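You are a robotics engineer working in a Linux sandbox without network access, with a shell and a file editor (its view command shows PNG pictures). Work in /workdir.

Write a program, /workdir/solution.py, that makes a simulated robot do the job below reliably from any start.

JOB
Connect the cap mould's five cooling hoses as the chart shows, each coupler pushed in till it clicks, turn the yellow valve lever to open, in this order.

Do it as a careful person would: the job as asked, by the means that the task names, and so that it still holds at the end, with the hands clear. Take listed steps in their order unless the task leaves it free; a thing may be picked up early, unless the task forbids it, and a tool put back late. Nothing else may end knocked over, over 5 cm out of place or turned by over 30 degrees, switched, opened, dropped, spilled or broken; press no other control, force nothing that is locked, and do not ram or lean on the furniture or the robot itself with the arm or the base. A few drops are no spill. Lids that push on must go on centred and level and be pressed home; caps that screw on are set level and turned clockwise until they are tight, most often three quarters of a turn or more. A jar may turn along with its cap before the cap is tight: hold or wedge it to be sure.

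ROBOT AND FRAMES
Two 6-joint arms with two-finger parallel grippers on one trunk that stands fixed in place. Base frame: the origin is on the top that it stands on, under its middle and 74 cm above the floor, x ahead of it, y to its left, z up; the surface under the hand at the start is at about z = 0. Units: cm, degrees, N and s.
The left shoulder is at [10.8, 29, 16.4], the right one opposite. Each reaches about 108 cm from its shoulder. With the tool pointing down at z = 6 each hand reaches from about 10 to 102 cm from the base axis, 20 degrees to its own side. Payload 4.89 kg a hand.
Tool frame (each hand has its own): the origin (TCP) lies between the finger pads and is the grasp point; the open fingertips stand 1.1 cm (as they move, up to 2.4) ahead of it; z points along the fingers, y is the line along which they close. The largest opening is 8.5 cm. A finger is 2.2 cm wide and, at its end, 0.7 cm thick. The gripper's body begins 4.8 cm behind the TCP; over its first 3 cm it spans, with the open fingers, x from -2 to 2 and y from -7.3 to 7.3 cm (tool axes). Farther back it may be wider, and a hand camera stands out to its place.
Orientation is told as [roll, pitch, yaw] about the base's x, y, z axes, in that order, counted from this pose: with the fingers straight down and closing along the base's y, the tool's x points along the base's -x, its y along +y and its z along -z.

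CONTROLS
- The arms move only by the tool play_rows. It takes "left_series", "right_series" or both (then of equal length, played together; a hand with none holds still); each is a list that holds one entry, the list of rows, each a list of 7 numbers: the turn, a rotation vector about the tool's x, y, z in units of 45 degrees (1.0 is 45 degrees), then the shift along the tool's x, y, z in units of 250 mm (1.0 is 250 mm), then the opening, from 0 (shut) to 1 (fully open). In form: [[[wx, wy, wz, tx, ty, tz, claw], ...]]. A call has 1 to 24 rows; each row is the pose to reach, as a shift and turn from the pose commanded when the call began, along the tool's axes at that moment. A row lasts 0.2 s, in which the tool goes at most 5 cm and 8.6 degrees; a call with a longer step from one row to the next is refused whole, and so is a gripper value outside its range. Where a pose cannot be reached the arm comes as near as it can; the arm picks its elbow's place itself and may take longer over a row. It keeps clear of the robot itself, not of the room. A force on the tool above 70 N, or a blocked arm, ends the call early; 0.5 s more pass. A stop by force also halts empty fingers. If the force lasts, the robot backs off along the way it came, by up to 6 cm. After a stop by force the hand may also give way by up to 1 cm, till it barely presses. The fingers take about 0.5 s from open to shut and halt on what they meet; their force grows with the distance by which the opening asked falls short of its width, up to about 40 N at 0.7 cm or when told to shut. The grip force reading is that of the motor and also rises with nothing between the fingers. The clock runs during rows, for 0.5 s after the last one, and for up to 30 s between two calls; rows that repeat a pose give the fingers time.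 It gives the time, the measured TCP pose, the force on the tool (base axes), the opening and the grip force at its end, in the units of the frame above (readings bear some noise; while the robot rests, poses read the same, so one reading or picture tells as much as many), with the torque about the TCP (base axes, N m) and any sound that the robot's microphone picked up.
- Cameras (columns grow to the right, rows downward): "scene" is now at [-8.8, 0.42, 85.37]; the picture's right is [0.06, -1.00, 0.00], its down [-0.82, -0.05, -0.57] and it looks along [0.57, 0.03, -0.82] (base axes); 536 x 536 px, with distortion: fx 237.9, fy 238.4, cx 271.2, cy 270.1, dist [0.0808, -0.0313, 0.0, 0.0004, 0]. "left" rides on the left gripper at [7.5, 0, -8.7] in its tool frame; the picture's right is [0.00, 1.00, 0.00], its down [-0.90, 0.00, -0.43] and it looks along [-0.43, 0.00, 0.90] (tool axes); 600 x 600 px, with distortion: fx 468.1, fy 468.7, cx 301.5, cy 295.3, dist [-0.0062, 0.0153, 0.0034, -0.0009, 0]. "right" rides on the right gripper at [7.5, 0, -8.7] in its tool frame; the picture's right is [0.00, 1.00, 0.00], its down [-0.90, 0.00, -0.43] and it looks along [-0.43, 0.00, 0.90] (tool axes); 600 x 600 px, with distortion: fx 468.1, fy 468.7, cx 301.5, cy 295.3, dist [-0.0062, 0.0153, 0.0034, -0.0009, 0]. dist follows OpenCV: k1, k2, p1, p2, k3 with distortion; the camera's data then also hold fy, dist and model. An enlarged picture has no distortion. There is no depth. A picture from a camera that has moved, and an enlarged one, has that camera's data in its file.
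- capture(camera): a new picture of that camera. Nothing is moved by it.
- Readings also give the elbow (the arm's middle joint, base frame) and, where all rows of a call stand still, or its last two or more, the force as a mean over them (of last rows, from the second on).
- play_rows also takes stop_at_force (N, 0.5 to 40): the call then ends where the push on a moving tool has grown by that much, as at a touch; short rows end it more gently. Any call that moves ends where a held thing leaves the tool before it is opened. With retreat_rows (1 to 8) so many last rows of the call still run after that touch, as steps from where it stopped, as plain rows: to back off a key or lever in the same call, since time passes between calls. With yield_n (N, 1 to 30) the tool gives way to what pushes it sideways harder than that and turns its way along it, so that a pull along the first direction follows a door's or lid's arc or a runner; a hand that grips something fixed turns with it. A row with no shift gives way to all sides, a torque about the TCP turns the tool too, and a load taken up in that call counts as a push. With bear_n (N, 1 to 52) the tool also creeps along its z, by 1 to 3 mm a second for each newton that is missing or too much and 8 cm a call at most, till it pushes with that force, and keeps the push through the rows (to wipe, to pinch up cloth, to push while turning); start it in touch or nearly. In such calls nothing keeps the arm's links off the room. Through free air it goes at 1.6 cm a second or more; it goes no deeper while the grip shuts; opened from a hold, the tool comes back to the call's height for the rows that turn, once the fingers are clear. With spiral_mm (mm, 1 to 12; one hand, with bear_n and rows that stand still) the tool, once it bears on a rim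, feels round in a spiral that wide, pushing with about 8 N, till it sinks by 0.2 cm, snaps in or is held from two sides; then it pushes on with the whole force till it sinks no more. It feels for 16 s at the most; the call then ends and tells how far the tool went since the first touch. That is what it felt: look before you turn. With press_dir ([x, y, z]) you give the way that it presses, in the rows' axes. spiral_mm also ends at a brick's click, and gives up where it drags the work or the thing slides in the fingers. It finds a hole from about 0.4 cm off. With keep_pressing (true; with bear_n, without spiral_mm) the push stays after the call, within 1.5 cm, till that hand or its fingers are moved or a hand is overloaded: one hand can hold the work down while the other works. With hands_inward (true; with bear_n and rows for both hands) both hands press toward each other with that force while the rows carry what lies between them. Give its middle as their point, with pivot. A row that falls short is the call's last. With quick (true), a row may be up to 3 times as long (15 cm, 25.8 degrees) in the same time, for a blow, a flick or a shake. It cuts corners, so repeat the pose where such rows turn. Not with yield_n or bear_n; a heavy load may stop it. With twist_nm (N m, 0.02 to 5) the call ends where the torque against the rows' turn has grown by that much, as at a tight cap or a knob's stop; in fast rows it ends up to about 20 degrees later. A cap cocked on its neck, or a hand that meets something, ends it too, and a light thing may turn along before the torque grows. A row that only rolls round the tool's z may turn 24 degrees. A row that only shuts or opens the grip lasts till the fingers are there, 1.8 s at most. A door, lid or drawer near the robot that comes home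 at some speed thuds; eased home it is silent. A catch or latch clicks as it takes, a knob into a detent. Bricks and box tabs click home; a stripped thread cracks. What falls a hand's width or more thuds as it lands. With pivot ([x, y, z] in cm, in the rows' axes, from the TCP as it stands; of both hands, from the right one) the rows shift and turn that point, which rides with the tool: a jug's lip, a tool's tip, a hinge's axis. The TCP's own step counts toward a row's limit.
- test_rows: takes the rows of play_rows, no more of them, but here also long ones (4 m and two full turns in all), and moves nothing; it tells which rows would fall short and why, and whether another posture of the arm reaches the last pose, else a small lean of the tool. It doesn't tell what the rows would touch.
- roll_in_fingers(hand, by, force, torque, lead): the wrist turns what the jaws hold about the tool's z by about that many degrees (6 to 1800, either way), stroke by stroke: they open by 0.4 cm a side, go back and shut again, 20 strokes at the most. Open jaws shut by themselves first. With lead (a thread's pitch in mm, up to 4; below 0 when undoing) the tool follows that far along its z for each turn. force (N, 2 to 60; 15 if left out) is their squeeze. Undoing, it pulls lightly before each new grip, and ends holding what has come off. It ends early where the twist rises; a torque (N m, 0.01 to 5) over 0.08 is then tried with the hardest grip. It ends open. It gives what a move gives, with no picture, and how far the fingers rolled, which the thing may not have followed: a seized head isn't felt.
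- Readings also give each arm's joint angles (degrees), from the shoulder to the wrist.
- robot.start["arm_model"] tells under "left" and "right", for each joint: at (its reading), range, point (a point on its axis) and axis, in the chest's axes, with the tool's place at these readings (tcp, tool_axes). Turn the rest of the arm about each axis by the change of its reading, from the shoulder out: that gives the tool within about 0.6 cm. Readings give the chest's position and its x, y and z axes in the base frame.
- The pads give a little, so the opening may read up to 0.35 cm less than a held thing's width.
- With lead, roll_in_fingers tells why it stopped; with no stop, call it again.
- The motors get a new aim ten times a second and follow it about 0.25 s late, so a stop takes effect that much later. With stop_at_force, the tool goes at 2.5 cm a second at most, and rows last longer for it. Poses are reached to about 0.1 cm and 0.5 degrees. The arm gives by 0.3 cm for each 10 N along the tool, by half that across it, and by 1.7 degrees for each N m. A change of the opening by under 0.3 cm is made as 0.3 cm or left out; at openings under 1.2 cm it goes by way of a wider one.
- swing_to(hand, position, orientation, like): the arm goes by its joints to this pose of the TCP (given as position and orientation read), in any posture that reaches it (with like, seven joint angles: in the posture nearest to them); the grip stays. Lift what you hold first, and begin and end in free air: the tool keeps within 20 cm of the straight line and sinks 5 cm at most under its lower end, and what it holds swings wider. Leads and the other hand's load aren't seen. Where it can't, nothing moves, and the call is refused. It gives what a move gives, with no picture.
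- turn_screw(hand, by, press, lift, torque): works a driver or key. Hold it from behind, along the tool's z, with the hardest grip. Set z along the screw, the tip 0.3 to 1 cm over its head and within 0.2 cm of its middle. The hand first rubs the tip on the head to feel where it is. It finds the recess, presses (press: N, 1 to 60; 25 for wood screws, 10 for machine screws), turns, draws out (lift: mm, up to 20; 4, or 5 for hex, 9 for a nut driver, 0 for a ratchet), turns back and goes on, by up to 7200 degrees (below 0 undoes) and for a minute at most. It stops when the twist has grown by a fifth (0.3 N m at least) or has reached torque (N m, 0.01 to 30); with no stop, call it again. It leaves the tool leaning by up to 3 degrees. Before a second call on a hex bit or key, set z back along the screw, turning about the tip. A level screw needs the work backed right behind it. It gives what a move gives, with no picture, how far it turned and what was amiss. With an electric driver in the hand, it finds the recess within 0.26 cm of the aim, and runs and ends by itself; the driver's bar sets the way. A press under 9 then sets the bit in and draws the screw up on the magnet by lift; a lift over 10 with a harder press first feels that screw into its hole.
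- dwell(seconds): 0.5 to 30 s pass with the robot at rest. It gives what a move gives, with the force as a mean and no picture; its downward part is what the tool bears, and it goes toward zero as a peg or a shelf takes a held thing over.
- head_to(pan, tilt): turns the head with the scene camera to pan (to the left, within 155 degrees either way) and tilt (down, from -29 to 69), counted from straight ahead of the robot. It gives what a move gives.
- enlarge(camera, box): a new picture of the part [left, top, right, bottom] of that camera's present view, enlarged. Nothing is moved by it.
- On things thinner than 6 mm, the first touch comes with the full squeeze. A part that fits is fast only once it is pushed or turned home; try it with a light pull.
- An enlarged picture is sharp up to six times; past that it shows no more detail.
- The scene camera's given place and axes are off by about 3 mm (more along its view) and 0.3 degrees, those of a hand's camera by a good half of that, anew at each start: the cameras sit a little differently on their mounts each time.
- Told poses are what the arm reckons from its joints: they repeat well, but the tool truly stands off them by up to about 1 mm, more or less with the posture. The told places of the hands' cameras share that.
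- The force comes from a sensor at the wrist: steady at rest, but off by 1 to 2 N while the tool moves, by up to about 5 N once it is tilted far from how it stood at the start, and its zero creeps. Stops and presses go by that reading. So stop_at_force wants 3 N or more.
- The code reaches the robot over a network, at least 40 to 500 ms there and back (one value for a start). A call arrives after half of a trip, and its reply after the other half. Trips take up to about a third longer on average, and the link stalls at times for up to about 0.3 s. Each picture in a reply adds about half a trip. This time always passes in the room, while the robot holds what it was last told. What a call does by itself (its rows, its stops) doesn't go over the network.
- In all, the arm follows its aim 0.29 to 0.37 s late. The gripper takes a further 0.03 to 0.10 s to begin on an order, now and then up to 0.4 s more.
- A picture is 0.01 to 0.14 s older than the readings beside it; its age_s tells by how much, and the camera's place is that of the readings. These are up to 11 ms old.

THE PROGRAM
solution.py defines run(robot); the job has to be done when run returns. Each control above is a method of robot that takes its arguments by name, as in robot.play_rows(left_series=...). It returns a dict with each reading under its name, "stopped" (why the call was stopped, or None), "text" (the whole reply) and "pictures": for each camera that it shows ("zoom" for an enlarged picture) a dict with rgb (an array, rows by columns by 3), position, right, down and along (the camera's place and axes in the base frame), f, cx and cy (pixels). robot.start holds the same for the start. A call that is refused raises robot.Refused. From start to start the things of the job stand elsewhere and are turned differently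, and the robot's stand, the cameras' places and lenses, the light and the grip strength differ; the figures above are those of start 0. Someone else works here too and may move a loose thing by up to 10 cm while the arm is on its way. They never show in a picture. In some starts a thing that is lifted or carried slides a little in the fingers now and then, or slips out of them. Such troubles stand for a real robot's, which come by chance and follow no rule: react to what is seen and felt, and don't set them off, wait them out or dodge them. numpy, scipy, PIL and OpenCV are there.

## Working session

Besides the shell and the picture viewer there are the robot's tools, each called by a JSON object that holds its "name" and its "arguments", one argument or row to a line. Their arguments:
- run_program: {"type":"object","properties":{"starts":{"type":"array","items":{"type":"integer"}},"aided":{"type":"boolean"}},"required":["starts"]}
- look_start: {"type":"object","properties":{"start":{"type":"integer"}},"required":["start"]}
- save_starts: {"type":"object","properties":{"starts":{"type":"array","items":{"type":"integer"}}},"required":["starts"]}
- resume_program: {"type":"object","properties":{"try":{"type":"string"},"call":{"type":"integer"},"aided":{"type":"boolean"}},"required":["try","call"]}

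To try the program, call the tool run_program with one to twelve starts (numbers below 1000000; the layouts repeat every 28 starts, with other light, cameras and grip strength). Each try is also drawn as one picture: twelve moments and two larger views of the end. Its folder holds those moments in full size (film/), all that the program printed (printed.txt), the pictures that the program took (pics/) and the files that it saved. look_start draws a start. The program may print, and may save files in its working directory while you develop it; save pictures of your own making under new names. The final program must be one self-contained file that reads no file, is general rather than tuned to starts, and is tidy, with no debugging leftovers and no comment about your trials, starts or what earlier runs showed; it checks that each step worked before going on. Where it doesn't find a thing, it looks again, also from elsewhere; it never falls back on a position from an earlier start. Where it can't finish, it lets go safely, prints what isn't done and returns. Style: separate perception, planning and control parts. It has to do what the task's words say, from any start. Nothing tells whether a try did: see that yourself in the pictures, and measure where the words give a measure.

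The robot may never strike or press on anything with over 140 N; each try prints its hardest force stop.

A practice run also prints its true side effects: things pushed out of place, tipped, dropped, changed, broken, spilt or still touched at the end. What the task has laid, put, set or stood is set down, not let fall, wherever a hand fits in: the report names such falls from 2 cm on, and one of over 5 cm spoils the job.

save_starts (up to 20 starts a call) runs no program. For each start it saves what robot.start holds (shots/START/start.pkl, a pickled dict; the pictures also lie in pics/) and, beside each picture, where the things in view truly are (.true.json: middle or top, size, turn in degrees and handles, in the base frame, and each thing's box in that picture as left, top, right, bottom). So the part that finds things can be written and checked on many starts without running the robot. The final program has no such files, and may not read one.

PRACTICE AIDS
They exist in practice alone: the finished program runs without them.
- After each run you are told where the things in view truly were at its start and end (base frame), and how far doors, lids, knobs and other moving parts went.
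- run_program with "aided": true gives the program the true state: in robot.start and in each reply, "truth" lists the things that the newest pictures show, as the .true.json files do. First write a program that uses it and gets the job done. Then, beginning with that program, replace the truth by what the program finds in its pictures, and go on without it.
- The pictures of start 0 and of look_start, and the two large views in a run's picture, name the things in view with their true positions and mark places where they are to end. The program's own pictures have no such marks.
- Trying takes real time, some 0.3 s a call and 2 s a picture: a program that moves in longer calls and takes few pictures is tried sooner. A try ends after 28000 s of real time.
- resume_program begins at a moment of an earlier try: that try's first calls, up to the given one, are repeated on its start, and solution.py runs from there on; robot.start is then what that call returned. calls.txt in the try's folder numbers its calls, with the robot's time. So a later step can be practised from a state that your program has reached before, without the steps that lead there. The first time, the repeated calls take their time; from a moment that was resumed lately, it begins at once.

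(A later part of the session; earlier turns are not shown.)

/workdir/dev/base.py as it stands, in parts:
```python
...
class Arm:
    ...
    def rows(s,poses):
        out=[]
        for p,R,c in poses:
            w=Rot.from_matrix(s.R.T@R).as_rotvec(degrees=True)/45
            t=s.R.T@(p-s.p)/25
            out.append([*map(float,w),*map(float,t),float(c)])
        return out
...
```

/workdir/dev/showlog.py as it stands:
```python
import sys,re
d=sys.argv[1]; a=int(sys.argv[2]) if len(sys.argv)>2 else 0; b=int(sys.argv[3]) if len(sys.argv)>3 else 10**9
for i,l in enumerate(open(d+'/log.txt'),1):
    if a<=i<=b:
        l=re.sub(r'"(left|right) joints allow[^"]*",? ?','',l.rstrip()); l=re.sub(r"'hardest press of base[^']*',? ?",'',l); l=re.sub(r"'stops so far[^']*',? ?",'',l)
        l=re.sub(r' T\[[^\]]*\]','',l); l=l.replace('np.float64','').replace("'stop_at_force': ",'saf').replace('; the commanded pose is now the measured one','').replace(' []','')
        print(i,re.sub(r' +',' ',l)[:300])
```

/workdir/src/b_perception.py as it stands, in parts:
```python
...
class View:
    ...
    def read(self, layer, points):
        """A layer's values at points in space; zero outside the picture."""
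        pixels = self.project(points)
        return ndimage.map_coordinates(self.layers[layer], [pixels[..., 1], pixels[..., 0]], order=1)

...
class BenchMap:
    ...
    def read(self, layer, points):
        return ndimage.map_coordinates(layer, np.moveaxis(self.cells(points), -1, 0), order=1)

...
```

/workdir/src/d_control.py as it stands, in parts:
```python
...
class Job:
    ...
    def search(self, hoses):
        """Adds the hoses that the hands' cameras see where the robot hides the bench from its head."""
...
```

```bash
cd /workdir && n=$(grep -n "spiral" runs/020_start42/log.txt | head -1 | cut -d: -f1); python3 dev/showlog.py runs/020_start42 $((n-24)) $((n+6)) | cut -c1-200; grep -h hover runs/020_*/log.txt | grep -v "dip 0 " ; grep -c spiral runs/020_*/log.txt
```

```text
191 t338.5 n1 r [ 26. -20.69 3.13 -89.9 21.8 0. ] F[ 1.1 -1.6 0.4] op3.00
192 t343.5 n21 r [ 44.98 -34.93 49.57 -0.1 0. -0.2 ] F[ 0. -0.4 -0.3] op3.00
193 SURVEY Fixture(x=(36.02981470202094), y=(5.5208968949416635), yaw=(0.08830577266458524))
194  blue ['A', '2'] below ['blue']
195  blue ['B', '1'] below ['blue']
196  red ['C', '6'] below ['red']
197  red ['(25.7,-29.4,-90)', '(26.8,4.9,86)'] below ['red']
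198  black ['(17.0,-4.9,-71)', '(6.0,28.0,111)'] below
199 can_follow True
200 PLAN connect red [(Grip(side='right', tilt=10.0, backward=False, station=-0.95), 'D', -0.0), (Grip(side='left', tilt=10.0, backward=False, station=-0.95), '5', 0.0)] {'left': array([30.19, -3.49, 
201 t351.5 n24 l [35.11 17.45 35.88 46.53 5.6 0.3 ] F[ 0. -0.1 0.3] op3.04 r [ 25.62 -26.94 9.61 -90.15 9.9 -0.3 ] F[ 1. -0.9 0.1] op3.00
202 t354.5 n11 l [26.57 2.54 9.49 86.14 10.1 0.2 ] F[-0.6 -0.6 0.5] op3.04 r [ 25.62 -26.94 9.61 -90.15 9.9 -0.3 ] F[ 0.9 -0.9 0.5] op3.00
203 hover [-0.11 -0.28 0.12] 3.2 dip 7.5 red 0.78
204 hover [-0.27 -0.05 0.12] -1.0 dip 7.5 red 0.77
205 t357.1 n3 l [26.52 3.55 7.41 85.51 2.5 0.2 ] F[-0.2 -0.2 1. ] op3.04 r [ 25.51 -27.61 7.17 -86.65 10.3 0.3 ] F[ 0.7 -0.7 0.3] op3.00
206 t360.0 n11 {saf9.0} l [26.45 3.94 2.94 84.99 2.6 -0.3 ] F[-0.2 -0.2 0.4] op3.04 r [ 25.51 -28.42 2.73 -86.73 9.9 -0.2 ] F[ 0.8 -1.1 0.2] op3.00
207 t361.2 n1 l [26.45 3.93 2.94 84.99 2.6 -0.3 ] F[-0.3 -0.3 0.8] op1.76 r [ 25.51 -28.41 2.74 -86.73 9.9 -0.2 ] F[ 0.8 -0.9 0.5] op1.79
208 offset -0.04
209 offset 0.07
210 t366.7 n21 l [30.18 -3.48 10.16 0.27 9.7 -0.2 ] F[ 0.7 -0.3 -0.2] op1.79 r [ 30.22 -22.73 10.22 -0.06 10.1 0.2 ] F[ 0.1 -1. -0.8] op1.79
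211 t368.4 n4 r [ 30.17 -22.72 5.78 -0.14 10.1 -0.2 ] F[ 0.2 -0.4 -0.5] op1.79
212 find_socket D [ 0. -0.04 0. ]
213 t370.1 n3 r [ 31.89 -22.82 5.65 0.12 9.9 0.1 ] F[-0.1 -0.4 -1. ] op1.79
214 t372.6 n24 {saf14} r [ 32.58 -22.73 5.68 0.12 9.8 0.1 ] F[-1.3 -0.8 -0.6] op1.79 ["stopped in row 10 (right hand): the force on the tool changed by as much as was asked; the commanded pose now lie
215 t382.3 n3 {'bear_n': 10, 'spiral_mm': 6, 'press_dir': [-0.9854078779584584, -0.0005011739190486269, 0.17020888015057045]} r [ 33.15 -22.73 6.09 0.25 7.4 -1.19] F[-0.9 -0.2 -0.5] op1.79 ['the right
216 t383.5 n2 {saf20} r [ 33.02 -22.75 5.97 0.07 9.9 -0.2 ] F[-2. -0.4 -5. ] op1.79
217 t385.4 n19 {saf14} r [ 33.26 -22.74 5.95 -0.05 9.9 -0.3 ] F[-1.4 -0.9 -4.5] op1.79 ["stopped in row 6 (right hand): the force on the tool changed by as much as was asked; the commanded pose now li
218 t387.7 n17 {saf30} r [ 33.29 -22.75 5.95 0.08 9.8 -0.1 ] F[-1.2 -0.2 -4.8] op1.76 ["stopped in row 9 (right hand): the force on the tool changed by as much as was asked; the commanded pose now lie
219 t390.7 n17 {saf40} r [ 33.64 -22.75 5.83 -0.06 8.5 0.3 ] F[-0.3 -1.4 -2.4] op1.76 ["stopped in row 12 (right hand): the force on the tool changed by as much as was asked; the commanded pose now li
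220 t393.5 n10 {saf25} r [ 30.2 -22.75 5.95 -0.06 8.3 0.3 ] F[ 0.5 -0.7 -0.4] op1.76
221 t399.1 n24 l [26.44 3.9 5.92 85. 2.6 0. ] F[-0.4 0.9 0.3] op1.76 r [ 25.43 -28.43 5.78 -86.74 10.1 -0.2 ] F[ 0.6 -2.4 -0.5] op1.79
hover [0.01 0.2  0.08] -1.0 dip 5 red 0.70
hover [-0.11 -0.28  0.12] 3.2 dip 7.5 red 0.78
hover [-0.27 -0.05  0.12] -1.0 dip 7.5 red 0.77
hover [-0.28 -0.06  0.12] -2.1 dip 7.5 red 0.77
hover [-0.12 -0.21  0.12] 3.7 dip 7.5 red 0.79
hover [-0.26 -0.08  0.16] -1.9 dip 10 red 0.76
hover [ 0.04 -0.4   0.2 ] -2.7 dip 12.5 blue 0.69
hover [0.01 0.25 0.2 ] 4.7 dip 12.5 blue 0.67
hover [0.02 0.4  0.16] 3.8 dip 10 red 0.74
hover [ 0.04 -0.25  0.12] -2.5 dip 7.5 red 0.73
runs/020_start20/log.txt:0
runs/020_start24/log.txt:0
runs/020_start25/log.txt:0
runs/020_start31/log.txt:0
runs/020_start4/log.txt:0
runs/020_start42/log.txt:2
runs/020_start55/log.txt:0
runs/020_start9/log.txt:0
```

```bash
cd /workdir && python3 - <<'EOF'
import re,glob,numpy as np
f=lambda m,s='[lr]':(lambda g:[list(map(float,x.split())) for x in g.groups()])(re.search(r' %s \[([^\]]*)\] F\[([^\]]*)\] T\[([^\]]*)\]'%s,m))
for run in sorted(glob.glob('runs/019_*')+glob.glob('runs/020_*')):
    L=open(run+'/log.txt').read().splitlines(); k=0
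    for i,l in enumerate(L):
        if l.startswith('offset') and L[i-1].startswith('t'): g=L[i-1]
        if l.startswith('find_socket'):
            k+=1
            if k>(2 if '019' in run else 1): break
            s=re.search(r' ([lr]) \[',L[i+1]).group(1); rows=[]
            for m in L[i+2:i+22]:
                if not m.startswith('t') or ' n3 ' not in m and ' n2 ' not in m: break
                rows.append((f(m),'snap' in m))
            j=next((j for j,r in enumerate(rows) if r[1]),11)
            F0=np.array(rows[0][0][1])
            print(run[5:],l.split()[1],s,'graspz %.2f'%f(g,s)[0][2],'z0 %.2f'%rows[0][0][0][2],'|',*['z%.2f F(%.0f %.1f %.1f)%s'%(r[0][0][2],*(np.array(r[0][1])-F0),'!'*r[1]) for r in rows[j-3:j+2]])
EOF
python3 dev/showlog.py runs/020_start20 84 94 | cut -c1-220;  python3 dev/showlog.py runs/020_start20 132 145 | cut -c1-220
```

```text
019_start19 B l graspz 2.61 z0 5.73 | z5.70 F(-13 0.9 2.5) z5.71 F(-16 1.0 3.5) z5.71 F(-19 1.1 4.2) z5.70 F(-11 0.8 2.5)! z5.70 F(-14 0.8 3.6)
019_start19 1 r graspz 2.67 z0 5.71 | z5.75 F(-11 4.2 1.5) z5.77 F(-15 3.9 2.4) z5.79 F(-18 3.7 3.0) z5.75 F(-10 3.4 1.5)! z5.75 F(-13 2.8 2.3)
019_start23 C r graspz 2.58 z0 5.74 | z5.72 F(-12 -0.1 3.4) z5.70 F(-17 -0.5 4.0) z5.68 F(-19 -0.3 3.9) z5.67 F(-12 -0.2 0.4)! z5.67 F(-16 -0.4 1.4)
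019_start23 6 l graspz 2.61 z0 5.74 | z5.61 F(-13 -0.7 0.3) z5.63 F(-16 -0.9 0.8) z5.64 F(-20 -0.4 1.1) z5.65 F(-14 -1.0 0.1)! z5.66 F(-16 -0.6 0.0)
019_start27 B l graspz 2.65 z0 5.75 | z5.80 F(-15 1.5 3.2) z5.78 F(-18 1.6 4.1) z5.72 F(-20 1.7 3.0) z5.72 F(-12 1.8 0.2)! z5.73 F(-17 2.0 2.1)
019_start27 1 r graspz 2.68 z0 5.71 | z5.64 F(-13 0.8 -0.9) z5.65 F(-15 0.1 -1.1) z5.65 F(-19 -0.3 -0.4) z5.67 F(-13 1.1 -1.0)! z5.68 F(-17 0.4 -0.1)
019_start7 C r graspz 2.66 z0 5.76 | z5.77 F(-13 -0.2 6.2) z5.79 F(-16 -0.5 7.1) z5.79 F(-20 -0.3 8.1) z5.76 F(-11 -0.3 4.8)! z5.76 F(-17 -0.4 7.1)
019_start7 6 l graspz 2.63 z0 5.67 | z5.70 F(-12 1.3 2.6) z5.71 F(-16 1.5 3.0) z5.71 F(-18 1.8 3.3) z5.71 F(-12 1.1 2.0)! z5.72 F(-16 1.6 3.3)
020_start20 B l graspz 2.67 z0 5.76 | z5.76 F(-13 3.7 2.1) z5.79 F(-16 4.1 3.5) z5.77 F(-19 3.6 4.3) z5.75 F(-11 4.0 2.1)! z5.75 F(-18 4.1 3.8)
020_start24 B l graspz 2.69 z0 5.75 | z5.71 F(-11 0.3 0.3) z5.73 F(-15 0.3 1.0) z5.69 F(-18 0.7 3.9) z5.71 F(-11 0.0 2.6)! z5.72 F(-14 0.1 3.3)
020_start25 B l graspz 2.56 z0 5.67 | z5.66 F(-10 0.8 3.8) z5.65 F(-14 1.3 4.2) z5.66 F(-17 1.4 5.1) z5.64 F(-10 1.3 2.4)! z5.64 F(-14 1.5 3.2)
020_start31 B l graspz 2.63 z0 5.77 | z5.75 F(-11 4.8 3.5) z5.75 F(-14 4.6 4.5) z5.77 F(-18 4.4 5.3) z5.76 F(-10 4.4 2.4)! z5.76 F(-13 4.5 3.9)
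020_start4 C r graspz 2.62 z0 5.75 | z5.77 F(-12 1.9 3.0) z5.77 F(-16 -0.4 3.9) z5.79 F(-19 1.7 4.7) z5.75 F(-11 0.0 5.0)! z5.77 F(-17 -0.6 4.8)
020_start42 B l graspz 2.61 z0 5.67 | z5.69 F(-12 -2.3 5.0) z5.72 F(-17 0.7 6.5) z5.71 F(-18 -2.1 6.4) z5.67 F(-10 0.3 2.2)! z5.68 F(-14 1.0 3.9)
020_start55 B l graspz 2.60 z0 5.74 | z5.76 F(-11 0.9 2.7) z5.76 F(-14 1.0 3.5) z5.77 F(-17 1.0 4.4) z5.74 F(-10 1.0 2.0)! z5.74 F(-14 1.3 3.9)
020_start9 B l graspz 2.72 z0 5.75 | z5.69 F(-17 0.3 3.5) z5.72 F(-22 0.4 4.6) z5.71 F(-24 0.3 4.9) z5.65 F(-27 0.6 5.1) z5.64 F(-28 0.2 4.4)
84 t138.1 n5 l [39.43 19.2 5.51 0.3 11.1 0. ] F[-0.8 3.3 -3.5] op1.80
85 t139.6 n1 l [39.43 19.2 5.52 0.4 11. 0. ] F[-0.5 -0.7 -0.4] op3.04
86 t142.9 n13 l [44.65 35.12 50.15 -0. 0.5 -0.4 ] F[-1.1 -0.8 -0.8] op3.04
87 t145.1 n7 r [34.99 8.78 5.76 0.62 9.7 0.1 ] F[ 0. -0.1 0.7] op1.80
88 find_socket 1 [0. 0.21 0. ]
89 t146.6 n3 r [36.65 8.95 5.73 0.2 10.2 0. ] F[-0.3 -0.6 0.1] op1.80
90 t150.7 n24 {saf14} r [38.37 9.03 5.67 0.12 9.8 0.1 ] F[-0.7 0.5 -1.1] op1.80 ["stopped in row 17 (right hand): the force on the tool changed by as much as was asked; the commanded pose now lies on the row's line, as f
91 t153.8 n15 {saf30} r [39.07 9.01 5.64 0.47 9.5 -0.2 ] F[ 5.5 4. -4.5] op1.80 ['heard: snap', "stopped in row 12 (right hand): the force on the tool changed by as much as was asked; the commanded pose now lies on the r
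92 t155.3 n1 r [39.07 9.02 5.64 0.47 9.5 -0.2 ] F[0.3 0. 0.3] op2.97
93 t159.7 n18 r [ 43.94 -35.2 50.18 -0.4 0.6 0.1 ] F[0.5 0.7 0.6] op2.97
94 t161.0 n3 r [ 43.97 -35.2 50.17 -0.4 0.6 0. ] F[0.1 0.2 0.9] op2.97
132 find_socket A [ 0. -0.17 0. ]
133 t215.6 n3 l [36.59 23.68 5.71 -0.03 10.1 0.39] F[-1.3 -0.8 -0.9] op1.76
134 t219.1 n24 {saf14} l [38.16 23.7 5.74 0.28 10.1 -0.1 ] F[-1.7 -0.2 -1.3] op1.76 ["stopped in row 15 (left hand): the force on the tool changed by as much as was asked; the commanded pose now lies on the row's line, a
135 t222.1 n16 {saf30} l [38.73 23.71 5.68 0.2 9.3 0. ] F[-1.9 -0.5 -0.8] op1.76 ['heard: snap', "stopped in row 12 (left hand): the force on the tool changed by as much as was asked; the commanded pose now lies on the r
136 t223.4 n1 l [38.72 23.71 5.68 0.2 9.8 0. ] F[-0.9 -0.4 -0.1] op2.97
137 t226.9 n13 l [44.85 34.95 50.03 -0.1 0.3 0.2 ] F[-0.4 0. -0.4] op2.97
138 t228.4 n4 r [35.11 4.33 5.72 0.4 9.8 0. ] F[0.6 0.6 0.2] op1.76
139 find_socket 2 [0. 0.2 0. ]
140 t230.0 n3 r [36.65 4.42 5.76 0.08 10.1 -0.1 ] F[-0.1 0.4 0.5] op1.76
141 t234.0 n24 {saf14} r [38.36 4.51 5.75 0.32 9.9 0.1 ] F[-0.5 1.2 0.5] op1.76 ["stopped in row 17 (right hand): the force on the tool changed by as much as was asked; the commanded pose now lies on the row's line, as f
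142 t237.2 n16 {saf30} r [38.88 4.52 5.7 0.23 9.2 0.2 ] F[-0.2 4.1 -2.6] op1.76 ['heard: snap', "stopped in row 13 (right hand): the force on the tool changed by as much as was asked; the commanded pose now lies on the r
143 t238.7 n1 r [38.88 4.52 5.7 0.23 9.2 0.2 ] F[0.4 0.6 0.5] op2.97
144 t242.8 n17 r [ 43.97 -34.91 50.46 -0.1 1. -0.1 ] F[ 0.9 0.6 -0.1] op2.97
145 t244.2 n3 r [ 43.99 -34.91 50.45 -0.1 1. -0.2 ] F[1.2 0.7 0. ] op2.97
```

```bash
cd /workdir && wc -l src/*.py && cat src/d_control.py
```

```text
  141 src/a_head.py
  456 src/b_perception.py
  692 src/c_planning.py
  465 src/d_control.py
   21 src/x_curve.py
    6 src/x_weak.py
   33 src/y_faults.py
   33 src/z_debug.py
 1847 total
# ======================================================================================
# Control
# ======================================================================================

class Setback(Exception):
    """A step didn't go as planned."""


class Arms:
    """Moves the hands along routes and keeps the latest readings."""
    MAX_ROWS = 24

    def __init__(self, robot):
        self.robot = robot
        self.pose = {side: np.zeros(6) for side in SIDES}
        self.jaws = {side: min(FULL_OPENING, robot.start[side + "_opening"]) for side in SIDES}
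        self.clicked = False
        self.tracks = {side: [] for side in SIDES}
        self.note(robot.start)

    def note(self, reply):
        self.reply = reply
        self.clicked |= any(line.startswith("heard") and ("snap" in line or "click" in line)
                            for line in reply["text"].splitlines())
        for side in SIDES:
            turn = Rotation.from_euler("xyz", reply[side + "_orientation"], degrees=True)
            yaw, roll, pitch = turn.as_euler("ZXY", degrees=True)
            before = self.pose[side][3]
            self.pose[side] = np.array([*reply[side + "_position"], before + wrap(yaw - before), -pitch, roll])

    def opening(self, side):
        return self.reply[side + "_opening"]

    def series(self, base, poses, sides):
        rows = {}
        for side in sides:
            track, axes = np.array([pose[side] for pose in poses]), rotation(base[side])
            turns = Rotation.from_matrix(axes.T @ rotation(track)).as_rotvec(degrees=True) / 45
            shifts = (track[:, :3] - base[side][:3]) @ axes / 25
            claw = np.full(len(track), self.jaws[side] / FULL_OPENING)
            rows[side + "_series"] = [np.c_[turns, shifts, claw].tolist()]
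        return rows

    def play(self, base, poses, sides, **options):
        try:
            self.note(self.robot.play_rows(**self.series(base, poses, sides), **options))
        except self.robot.Refused as refusal:
            raise Setback(f"a move was refused: {refusal}") from refusal

    def follow(self, route, step=4.5, touch=None):
        """Follows a route. With touch, a push of that force ends it, and the result is True."""
        sides = {side for waypoint in route for side in waypoint}
        base = dict(self.pose)
        poses = spread(base, route + route[-1:], step, 7.0)
        for first in range(0, len(poses), self.MAX_ROWS):
            part = poses[first:first + self.MAX_ROWS]
            self.play(base, part, sides, **({"stop_at_force": touch} if touch else {}))
            base, stopped = part[-1], self.reply["stopped"]
            reached = np.argmin([sum(length(pose[side] - self.pose[side]) for side in sides) for pose in part])
            for side in sides:
                self.tracks[side] += [pose[side] for pose in part[:reached + 1]]
            if stopped and touch and "as was asked" in stopped:
                return True
            if stopped:
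                if "blocked" in stopped and reached:
                    self.play(self.pose, part[max(0, reached - 2):reached][::-1], sides)
                raise Setback(stopped)
            if not touch and self.short_of(base, sides):
                self.play(base, [base] * 3, sides)
                if self.short_of(base, sides):
                    raise Setback("a hand fell short of its route")
        return False

    def short_of(self, poses, sides):
        errors = np.array([self.pose[side] - poses[side] for side in sides])
        return length(errors[:, :3]).max() > 1.0 or length(errors[:, 3:]).max() > 5

    def way_back(self, side):
        """The way that a hand has come since it was last parked, in reverse and over the hoses."""
        return [{side: at_height(pose, max(pose[2], 7.0))} for pose in self.tracks[side][::-1] + [PARK[side]]]

    def forget_track(self, side):
        self.tracks[side] = []

    def set_jaws(self, sides, opening):
        self.jaws.update(dict.fromkeys(sides, opening))
        self.play(self.pose, [self.pose], sides)

    def feel_for_bore(self, side, axis):
        """Presses along an axis and feels round in a spiral till the nose sinks in."""
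        press = (axis @ rotation(self.pose[side])).tolist()
        self.play(self.pose, [self.pose] * 3, [side], bear_n=10, spiral_mm=6, press_dir=press)

    def can_follow(self, route):
        """Asks the robot whether its arms reach the route's waypoints."""
        poses = spread(self.pose, route, 100.0, 100.0)[:self.MAX_ROWS]
        sides = {side for waypoint in route for side in waypoint}
        try:
            return "fall short" not in self.robot.test_rows(**self.series(self.pose, poses, sides))["text"]
        except self.robot.Refused:
            return True


class Eyes:
    """Takes pictures and hands them to perception."""
    HEAD_POSES = ((0, 62), (12, 55), (-12, 68))

    def __init__(self, robot):
        self.robot = robot
        self.shift = np.zeros(3)
        self.overview = None
        self.head_poses = itertools.cycle(self.HEAD_POSES)

    def turn_head(self):
        pan, tilt = next(self.head_poses)
        self.robot.head_to(pan=pan, tilt=tilt)
        self.overview = View(self.robot.capture(camera="scene")["pictures"]["scene"], self.shift)

    def zoom(self, points):
        box = self.overview.box_round(points)
        return View(self.robot.enlarge(camera="scene", box=box)["pictures"]["zoom"], self.shift)

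    def hand(self, side):
        return View(self.robot.capture(camera=side)["pictures"][side])

    def persist(self, look, what):
        """Looks, from other head poses too, till something is found."""
        for _ in range(2 * len(self.HEAD_POSES)):
            found = look()
            if found is not None:
                return found
            self.turn_head()
        raise Setback(f"{what} wasn't found")

    def fixture(self):
        rough = locate_manifolds(self.overview)
        if rough is None:
            return None
        views = [(self.zoom(rough.world(grid([-3, 3], span, [SOCKET_HEIGHT]))), names)
                 for span, names in (([0, 33], "AB123"), ([-33, 0], "456CD"))]
        return fit_sockets(views, rough, 2.1)

    def chart(self, fixture):
        return read_chart(self.zoom(fixture.world(grid([15], [-23, 23], [13, 39]))), fixture)

    def lever(self, fixture):
        return lever_angle(self.zoom(fixture.world(grid([-9, 9], [18, 38], [LEVER_TOP]))), fixture)

    def bench(self, fixture):
        halves = ((-3, fixture.y + BENCH_HALF_WIDTH - 3), (fixture.y - BENCH_HALF_WIDTH + 3, 3))
        return BenchMap([self.zoom(grid([-4, fixture.x + 10], half, [0])) for half in halves], fixture)


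class Insertion:
    """Pushes a held coupler into its socket."""
    ENTERED = 0.5
    STROKE = 3.2

    def __init__(self, arms, fixture, hold, misalignment):
        self.arms, self.grip, self.side = arms, hold.grip, hold.grip.side
        self.inward = direction(fixture.yaw)
        self.mouth = shifted(hold.facing(fixture, 0.0), misalignment * direction(fixture.yaw + 90))

    def run(self):
        """Whether the coupler has clicked home."""
        self.move(-0.6 * self.inward, step=1.0)
        self.arms.clicked = False
        self.press((14, 30))
        if not self.arms.clicked:
            self.arms.feel_for_bore(self.side, self.inward)
            self.move(self.travel(), step=0.5, touch=20)
            self.press((14, 30, 40))
        return self.arms.clicked

    def move(self, shift, **options):
        self.arms.follow([{self.side: shifted(self.mouth, shift)}], **options)

    def travel(self):
        """How far the hand has come since the nose was due at the socket's mouth."""
        return self.grip.pinch(self.arms.pose[self.side]) - self.grip.pinch(self.mouth)

    def depth(self):
        return self.travel() @ self.inward

    def press(self, forces):
        """Pushes with one force after the other, as long as the nose is in the bore and hasn't clicked."""
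        for force in forces:
            self.move(self.travel() + (self.STROKE - self.depth()) * self.inward, step=0.15, touch=force)
            if self.arms.clicked or self.depth() < self.ENTERED:
                return


class Job:
    MAX_ROUNDS = 45
    TOUCH = 9.0

    def __init__(self, robot):
        self.arms, self.eyes = Arms(robot), Eyes(robot)
        self.fixture = self.links = self.planner = None
        self.history = History()
        self.seated = {}
        self.held = {}
        self.offsets = {side: [] for side in SIDES}
        self.trail = []
        self.valve_open = False

    # ---- the job as a whole ----------------------------------------------------------

    def run(self):
        try:
            self.get_bearings()
            self.connect_hoses()
            self.open_valve()
        except (Setback, self.arms.robot.Refused) as setback:
            print("Giving up:", setback)
            self.let_go_and_park()
        self.report()

    def report(self):
        missing = [name for name in SOCKETS if name not in self.seated]
        if missing:
            print("Not done: no coupler is seated in", ", ".join(missing))
        print("The valve is open." if self.valve_open else "Not done: the valve isn't open.")

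    def get_bearings(self):
        """Finds the fixture, reads the chart and trues the head's camera by those of the hands."""
        self.arms.jaws = dict.fromkeys(SIDES, JAW_GAP)
        self.arms.follow([{side: at_height(pose, PARK[side][2]) for side, pose in self.arms.pose.items()}, PARK])
        self.arms.tracks = {side: [] for side in SIDES}
        self.eyes.turn_head()
        seen = self.eyes.persist(self.eyes.fixture, "the mould")
        self.links = self.eyes.persist(lambda: self.eyes.chart(seen), "the chart")
        print("Chart:", ", ".join(f"{colour} {left}-{right}" for colour, left, right in self.links))
        self.fixture = seen
        views = []
        for side, names in (("left", "AB12"), ("right", "56CD")):
            route = inspection_route(seen, self.arms.pose, side)
            if route:
                self.arms.follow(route)
                views.append((self.eyes.hand(side), names))
        for side in SIDES:
            self.park(side)
        close = fit_sockets(views, seen, 1.5) if views else None
        if close is not None:
            self.fixture = Fixture(close.x, close.y, (close.yaw + seen.yaw) / 2)
            self.eyes.shift = np.array([close.x - seen.x, close.y - seen.y, 0.0])

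    def connect_hoses(self):
        idle = 0
        for _ in range(self.MAX_ROUNDS):
            hoses = self.survey()
            if len(self.seated) == len(SOCKETS):
                return
            self.planner = Planner(self.fixture, self.links, self.search(hoses) if idle else hoses, self.history)
            plan = next((plan for plan in itertools.islice(self.planner.proposals(), 40)
                         if self.arms.can_follow(plan.rehearsal)), None)
            if plan is None:
                idle += 1
                if idle > len(Eyes.HEAD_POSES):
                    raise Setback("no way is left to take up the remaining hoses")
                self.eyes.turn_head()
                continue
            idle = 0
            self.history.plans.append(plan)
            print(f"{plan.kind} {plan.hose.colour}", *(hold.socket for hold in plan.holds if hold.socket))
            try:
                self.carry_out(plan)
            except Setback as setback:
                print("  setback:", setback)
                self.recover(plan)
        raise Setback("too many rounds")

    def survey(self):
        """Finds the hoses, and checks that the seated couplers are still in their sockets."""
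        bench = self.eyes.bench(self.fixture)
        if not all(shows_seated(bench.views, coupler) for coupler in self.seated.values()):
            self.eyes.turn_head()
            views, bench = bench.views, self.eyes.bench(self.fixture)
            self.seated = {name: coupler for name, coupler in self.seated.items()
                           if shows_seated(views, coupler) or shows_seated(bench.views, coupler)}
        return find_hoses(bench, list(self.seated.values()), self.links)

    def search(self, hoses):
        """Adds the hoses that the hands' cameras see where the robot hides the bench from its head."""
        for side in SIDES:
            route = lookout_route(self.fixture, self.arms.pose, side)
            if route and len(hoses) < len(self.links):
                self.arms.follow(route)
                bench = BenchMap([self.eyes.hand(side)], self.fixture)
                self.park(side)
                hoses = hoses + [hose for hose in find_hoses(bench, list(self.seated.values()), self.links)
                                 if not hose.plugged() and np.median(Clutter(hoses).distance(hose.line)) > 1.2]
        return hoses

    # ---- actions ---------------------------------------------------------------------

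    def carry_out(self, plan):
        self.arms.follow(plan.approach)
        self.take(plan.holds)
        if plan.kind == "lay":
            return self.lay(plan.holds[0].grip.side, plan.route)
        self.carry(plan.route)
        for hold in plan.holds:
            self.plug(hold)
            self.release([hold.grip.side])
        self.history.plans.clear()

    def take(self, holds):
        """Goes down from over the holds and grips them."""
        poses = {hold.grip.side: self.aim(hold) for hold in holds}
        self.arms.follow([{side: backed_off(pose, 4.5) for side, pose in poses.items()}])
        self.lower(poses, 0.35)
        self.arms.set_jaws(poses, 0.0)
        for hold in holds:
            if not -0.35 < self.arms.opening(hold.grip.side) - hold.grip.width() < 0.2:
                raise Setback(f"the {hold.grip.side} hand didn't get its hold")
        self.held = {hold.grip.side: hold for hold in holds}
        self.trail = [poses]
        for side, hold in self.held.items():
            if hold.socket:
                self.offsets[side].append(held_offset(self.eyes.hand(side), *hold.grip.carried(self.arms.pose[side])))

    def aim(self, hold):
        """The pose for a hold; a coupler on the bench gets a close look first."""
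        grip, due = hold.grip, hold.coupler
        if due.socket or not grip.on_coupler():
            return hold.taking()
        seen, fit = inspect_coupler(self.eyes.hand(grip.side), due)
        miss = length((seen.centre - due.centre)[:2])
        if fit < 0.35 + 0.2 * ramp(miss, 0.4, 0.8) or miss > 1.3 or seen.colour != due.colour:
            raise Setback(f"the {grip.side} hand doesn't find its coupler where it lay")
        return hold.taking_as_seen(self.fixture, seen)

    def lower(self, poses, tolerance):
        """Goes down to poses by touch; it is a setback to meet something early."""
        if self.arms.follow([poses], step=0.5, touch=self.TOUCH):
            if any(self.arms.pose[side][2] - pose[2] > tolerance for side, pose in poses.items()):
                raise Setback("the fingers came down on something")

    def carry(self, route, step=3.5):
        self.trail += route
        self.arms.follow(route, step)
        for side, hold in self.held.items():
            if self.arms.opening(side) < hold.grip.width() - 0.45:
                raise Setback(f"the {side} hand lost its hold")

    def lay(self, side, route):
        """Carries the held coupler along a route that ends on the bench, and lets go there."""
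        self.carry(route[:-1], step=3.0)
        self.arms.follow(route[-1:], step=0.5, touch=self.TOUCH)
        self.release([side])

    def release(self, sides):
        """Lets go, draws back and parks."""
        self.arms.set_jaws(sides, JAW_GAP)
        for side in sides:
            self.held.pop(side, None)
        for side in sorted(sides, key=lambda s: withdrawal(self.fixture, self.arms.pose, s) is None):
            self.withdraw(side)

    def withdraw(self, side):
        route = withdrawal(self.fixture, self.arms.pose, side)
        if route is None:
            return self.park(side)
        self.arms.follow(route)
        self.arms.forget_track(side)

    def park(self, side):
        if length(self.arms.pose[side] - PARK[side]) > 3:
            self.arms.follow(transit(self.fixture, self.arms.pose, side, PARK[side]) or self.arms.way_back(side))
        self.arms.forget_track(side)

    def plug(self, hold):
        """Lines the held coupler up with its socket by sight, and pushes it in till it clicks."""
        self.carry(ready_route(hold, self.fixture), step=2.5)
        if not Insertion(self.arms, self.fixture, hold, self.misalignment(hold)).run():
            raise Setback(f"no click at socket {hold.socket}")
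        self.seated[hold.socket] = seated_coupler(self.fixture, hold.socket, hold.coupler.colour)

    def misalignment(self, hold):
        """How far to the left of its due place a hand has to go to meet its socket.

        What the camera's mount adds shows on the held couplers too, and is taken off. The rest
        is weighed against the fixture's place, which is known nearly as well.
        """
        offset = socket_offset(self.eyes.hand(hold.grip.side), self.fixture, hold.socket)
        if offset is None:
            raise Setback(f"socket {hold.socket} isn't in sight")
        return 0.75 * (offset - np.median(self.offsets[hold.grip.side]))

    def open_valve(self):
        for _ in range(4):
            angle = self.eyes.persist(lambda: self.eyes.lever(self.fixture), "the lever")
            self.valve_open = angle > 86
            if self.valve_open:
                return
            start = lever_pose(self.fixture, angle)
            self.arms.jaws["left"] = 4.2
            self.arms.follow([{"left": at_height(start, TRAVEL_HEIGHT + 4)}, {"left": shifted(start, 4.5 * UP)}])
            self.lower({"left": start}, 0.8)
            self.arms.set_jaws(["left"], 2.35)
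            arc = [{"left": lever_pose(self.fixture, turn)} for turn in np.linspace(angle, 95, 20)[1:]]
            self.arms.follow(arc, step=0.5, touch=30)
            self.arms.set_jaws(["left"], 4.2)
            self.arms.follow([{"left": at_height(self.arms.pose["left"], TRAVEL_HEIGHT + 4)}, {"left": PARK["left"]}])
        raise Setback("the lever doesn't turn all the way")

    # ---- after a setback -------------------------------------------------------------

    def recover(self, plan):
        """Sets down what is still held, where it can be taken up again, and parks."""
        for _ in range(3):
            try:
                return self.set_down(plan)
            except Setback as setback:
                print("  setback while setting down:", setback)
        self.let_go_and_park()

    def set_down(self, plan):
        arms = self.arms
        self.held = {side: hold for side, hold in self.held.items() if arms.opening(side) > 0.5}
        for side, hold in self.held.items():
            centre, axis, _ = hold.grip.carried(arms.pose[side])
            gap = -self.fixture.local(centre + NOSE_TIP * axis)[0]
            if hold.socket and gap < 1.0 and abs(centre[2] - SOCKET_HEIGHT) < 1.5:
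                arms.follow([{side: shifted(arms.pose[side], (gap - READY_GAP) * axis)}], step=0.4, touch=25)
        empty = [side for side in SIDES if side not in self.held and length(arms.pose[side] - PARK[side]) > 3]
        if empty:
            self.release(empty)
        if len(self.held) == 1:
            ((side, hold),) = self.held.items()
            partner = hold.socket and next(n for n in self.planner.link_at(hold.socket)[1:] if n != hold.socket)
            anchor = partner if partner in self.seated else None
            route = next(self.planner.set_down_routes(plan.hose, hold, arms.pose, anchor), None)
            if route:
                return self.lay(side, route)
        if self.held:
            self.retrace()

    def retrace(self):
        """Takes what is held back the way it came, and lets go of it on the bench."""
        track = [{side: poses[side] for side in self.held}
                 for poses in itertools.accumulate(self.trail, lambda before, now: {**before, **now})]
        nearest = int(np.argmin([sum(length(poses[side] - self.arms.pose[side]) for side in poses) for poses in track]))
        self.arms.follow(track[max(nearest, 1):0:-1] + [{s: shifted(p, 3 * UP) for s, p in track[0].items()}], step=3.0)
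        self.arms.follow(track[:1], step=0.5, touch=self.TOUCH)
        self.release(list(self.held))

    def let_go_and_park(self):
        """The last resort: lowers what is held till it touches, opens and draws back."""
        if self.fixture is None:
            return
        for side in SIDES:
            try:
                if side in self.held:
                    low = at_height(self.arms.pose[side], BODY_RADIUS + 2.0)
                    self.arms.follow([{side: low}], step=0.5, touch=self.TOUCH)
                if length(self.arms.pose[side] - PARK[side]) > 3:
                    self.release([side])
            except Setback as setback:
                print(f"The {side} hand couldn't draw back:", setback)


def run(robot):
    Job(robot).run()
```

```bash
cd /workdir && cat src/a_head.py && cat dev/build.sh && cat src/z_debug.py
```

```text
"""Connect the cap mould's five cooling hoses as the chart shows, then open the valve.

The program works in rounds: it surveys the bench, plans one action and carries it out.
A hose whose couplers lie free is taken with both hands, bent to a U and plugged in. Any
other hose is first laid where both hands can take it. Lengths are in cm, angles in
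degrees and forces in N; places are in the base frame unless said otherwise.
"""
import itertools
from dataclasses import dataclass, field, replace

import cv2
import numpy as np
from scipy import ndimage, optimize
from scipy.spatial import cKDTree
from scipy.spatial.transform import Rotation

# ======================================================================================
# Dimensions and geometry
# ======================================================================================

# The fixture's frame: origin on the bench under the middle of the socket faces, x into them.
SOCKETS = {"A": 28.25, "B": 23.75, "1": 13.5, "2": 9.0, "3": 4.5,
           "4": -4.5, "5": -9.0, "6": -13.5, "C": -23.75, "D": -28.25}
SOCKET_HEIGHT = 4.0
MOULD = ((0, -15.75, 0), (8, 15.75, 10))
MOULD_PINS = ((1.5, -14.8, 10), (7, 14.8, 13.6))
SUPPLY = ((0, 21.25, 0), (6, 30.75, 10))
RETURN = ((0, -30.75, 0), (6, -21.25, 10))
LEVER = ((1.8, 24.5, 10), (4.2, 33.8, 14))
PIPEWORK = ((6, -30, 0), (28, 30, 9))
BRACKETS = ((2, -21.25, 0), (6, 21.25, 1.5))
CHART = ((13.5, -21.5, 0), (17, 21.5, 38))
BACK_WALL = ((28, -150, -80), (40, 150, 150))
SIDE_WALL = ((-150, -80, -80), (40, -58.9, 150))
BENCH_HALF_WIDTH = 60.0
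LEVER_PIVOT = (3.0, 26.0)
LEVER_TOP = 13.9

# A coupler's stations along its axis, from its middle toward its nose.
NOSE_TIP, SHOULDER, COLLAR_FRONT, COLLAR_BACK = 2.4, 1.0, -1.2, -2.4
BODY_RADIUS, NOSE_RADIUS, HOSE_RADIUS = 0.9, 0.435, 0.45
HOSE_LENGTH = 30.0
COLOURS = ("blue", "red", "black")

SIDES = {"left": 1, "right": -1}
UP = np.array([0.0, 0.0, 1.0])
FINGERS_DOWN = np.diag([-1.0, 1.0, -1.0])


def direction(heading):
    """Level unit vectors for headings."""
    angle = np.radians(heading)
    return np.stack([np.cos(angle), np.sin(angle), np.zeros_like(angle)], axis=-1)


def heading_of(vector):
    return np.degrees(np.arctan2(vector[..., 1], vector[..., 0]))


def wrap(angle):
    return (angle + 180.0) % 360.0 - 180.0


def length(vector):
    return np.linalg.norm(vector, axis=-1)


def unit(vector):
    return vector / np.maximum(length(vector), 1e-9)[..., None]


def ramp(value, low, high):
    return np.clip((value - low) / (high - low), 0.0, 1.0)


def grid(*axes):
    """All combinations of the axes' values, one to a row."""
    return np.stack(np.meshgrid(*axes, indexing="ij"), axis=-1).reshape(-1, len(axes)).astype(float)


def around(reach, step):
    count = int(round(reach / step))
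    return np.arange(-count, count + 1) * step


def place_points(points, frames):
    """Local points (n, 3) set into level frames (..., [x, y, yaw]); gives (..., n, 3)."""
    frames = np.asarray(frames, float)[..., None, :]
    points = np.asarray(points, float).reshape(-1, 3)
    origin = frames * [1, 1, 0]
    return (origin + points[:, :1] * direction(frames[..., 2])
            + points[:, 1:2] * direction(frames[..., 2] + 90) + points[:, 2:] * UP)


@dataclass
class Fixture:
    """The mould with its two manifolds, lever and chart."""
    x: float
    y: float
    yaw: float

    def world(self, local):
        return place_points(local, [self.x, self.y, self.yaw]).reshape(np.shape(local))

    def local(self, world):
        axes = np.array([direction(self.yaw), direction(self.yaw + 90), UP])
        return (world - np.array([self.x, self.y, 0.0])) @ axes.T

    def socket(self, name, standoff=0.0):
        """The point on a socket's axis that far in front of its face."""
        return self.world([-standoff, SOCKETS[name], SOCKET_HEIGHT])


@dataclass
class Coupler:
    """dip: how far its nose points down, as when its hose lies over another one."""
    centre: np.ndarray
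    heading: float
    colour: str
    socket: str = None
    dip: float = 0.0

    def at(self, station):
        return self.centre + station * direction(self.heading)


@dataclass(eq=False)
class Hose:
    """A hose's line from collar to collar, and those of its couplers that are in sight."""
    colour: str
    line: np.ndarray
    ends: list
    below: list = field(default_factory=list)

    def plugged(self):
        return [end for end in self.ends if end.socket]

    def loose(self):
        return [end for end in self.ends if not end.socket]


#!/bin/bash
cd /workdir; cat src/[a-d]_*.py > solution.py; for f in "$@"; do cat src/$f.py >> solution.py; done; python3 -m py_compile solution.py && wc -l solution.py


# ------------------------------------------------------------------ development only
import time as _time
np.set_printoptions(precision=2, suppress=True)
_LOG = open("log.txt", "w")
def _log(*a):
    print(*a, file=_LOG, flush=True)
def _wrap(owner, name, show):
    old = getattr(owner, name) if not isinstance(owner, dict) else owner[name]
    def new(*a, **k):
        out = old(*a, **k)
        show(out, *a, **k)
        return out
    if isinstance(owner, dict): owner[name] = new
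    else: setattr(owner, name, new)
def _play(out, self, base, poses, sides, **o):
    r = self.reply
    extra = [l for l in r["text"].splitlines() if not l.startswith(("left_", "right_", "time_s", "chest", "head "))]
    _log("t%.1f n%d" % (r["time_s"], len(poses)), o or "", *["%s %s F%s T%s op%.2f" % (s[0], self.pose[s], np.array(r[s + "_force"]), np.array(r[s + "_torque"]), r[s + "_opening"]) for s in sorted(sides)], [e[:230] for e in extra] or "")
_wrap(Arms, "play", _play)
_wrap(Arms, "can_follow", lambda out, *a: _log("can_follow", out))
_wrap(globals(), "fit_sockets", lambda out, *a: _log("fit_sockets", out))
_wrap(globals(), "socket_offset", lambda out, v, f, n: _log("find_socket", n, None if out is None else np.array([0, out, 0])))
_wrap(globals(), "held_offset", lambda out, *a: _log("offset %.2f" % out))
_wrap(globals(), "lever_angle", lambda out, *a: _log("lever", out))
_wrap(globals(), "inspect_coupler", lambda out, v, due: _log("hover", out[0].centre - due.centre, "%.1f" % wrap(out[0].heading - due.heading), "dip", out[0].dip, out[0].colour, "%.2f" % out[1]))
_wrap(globals(), "find_hoses", lambda out, b, seated, links: _log("SURVEY", b.fixture, *["\n   %s %s below %s" % (h.colour, [e.socket or "(%.1f,%.1f,%.0f)" % (e.centre[0], e.centre[1], e.heading) for e in h.ends], [o.colour for o in h.below]) for h in out]))
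_old_carry_out = Job.carry_out
def _carry_out(self, plan):
    _log("PLAN", plan.kind, plan.hose.colour, [(h.grip, h.socket, h.roll) for h in plan.holds], plan.route[-1])
    return _old_carry_out(self, plan)
Job.carry_out = _carry_out
```

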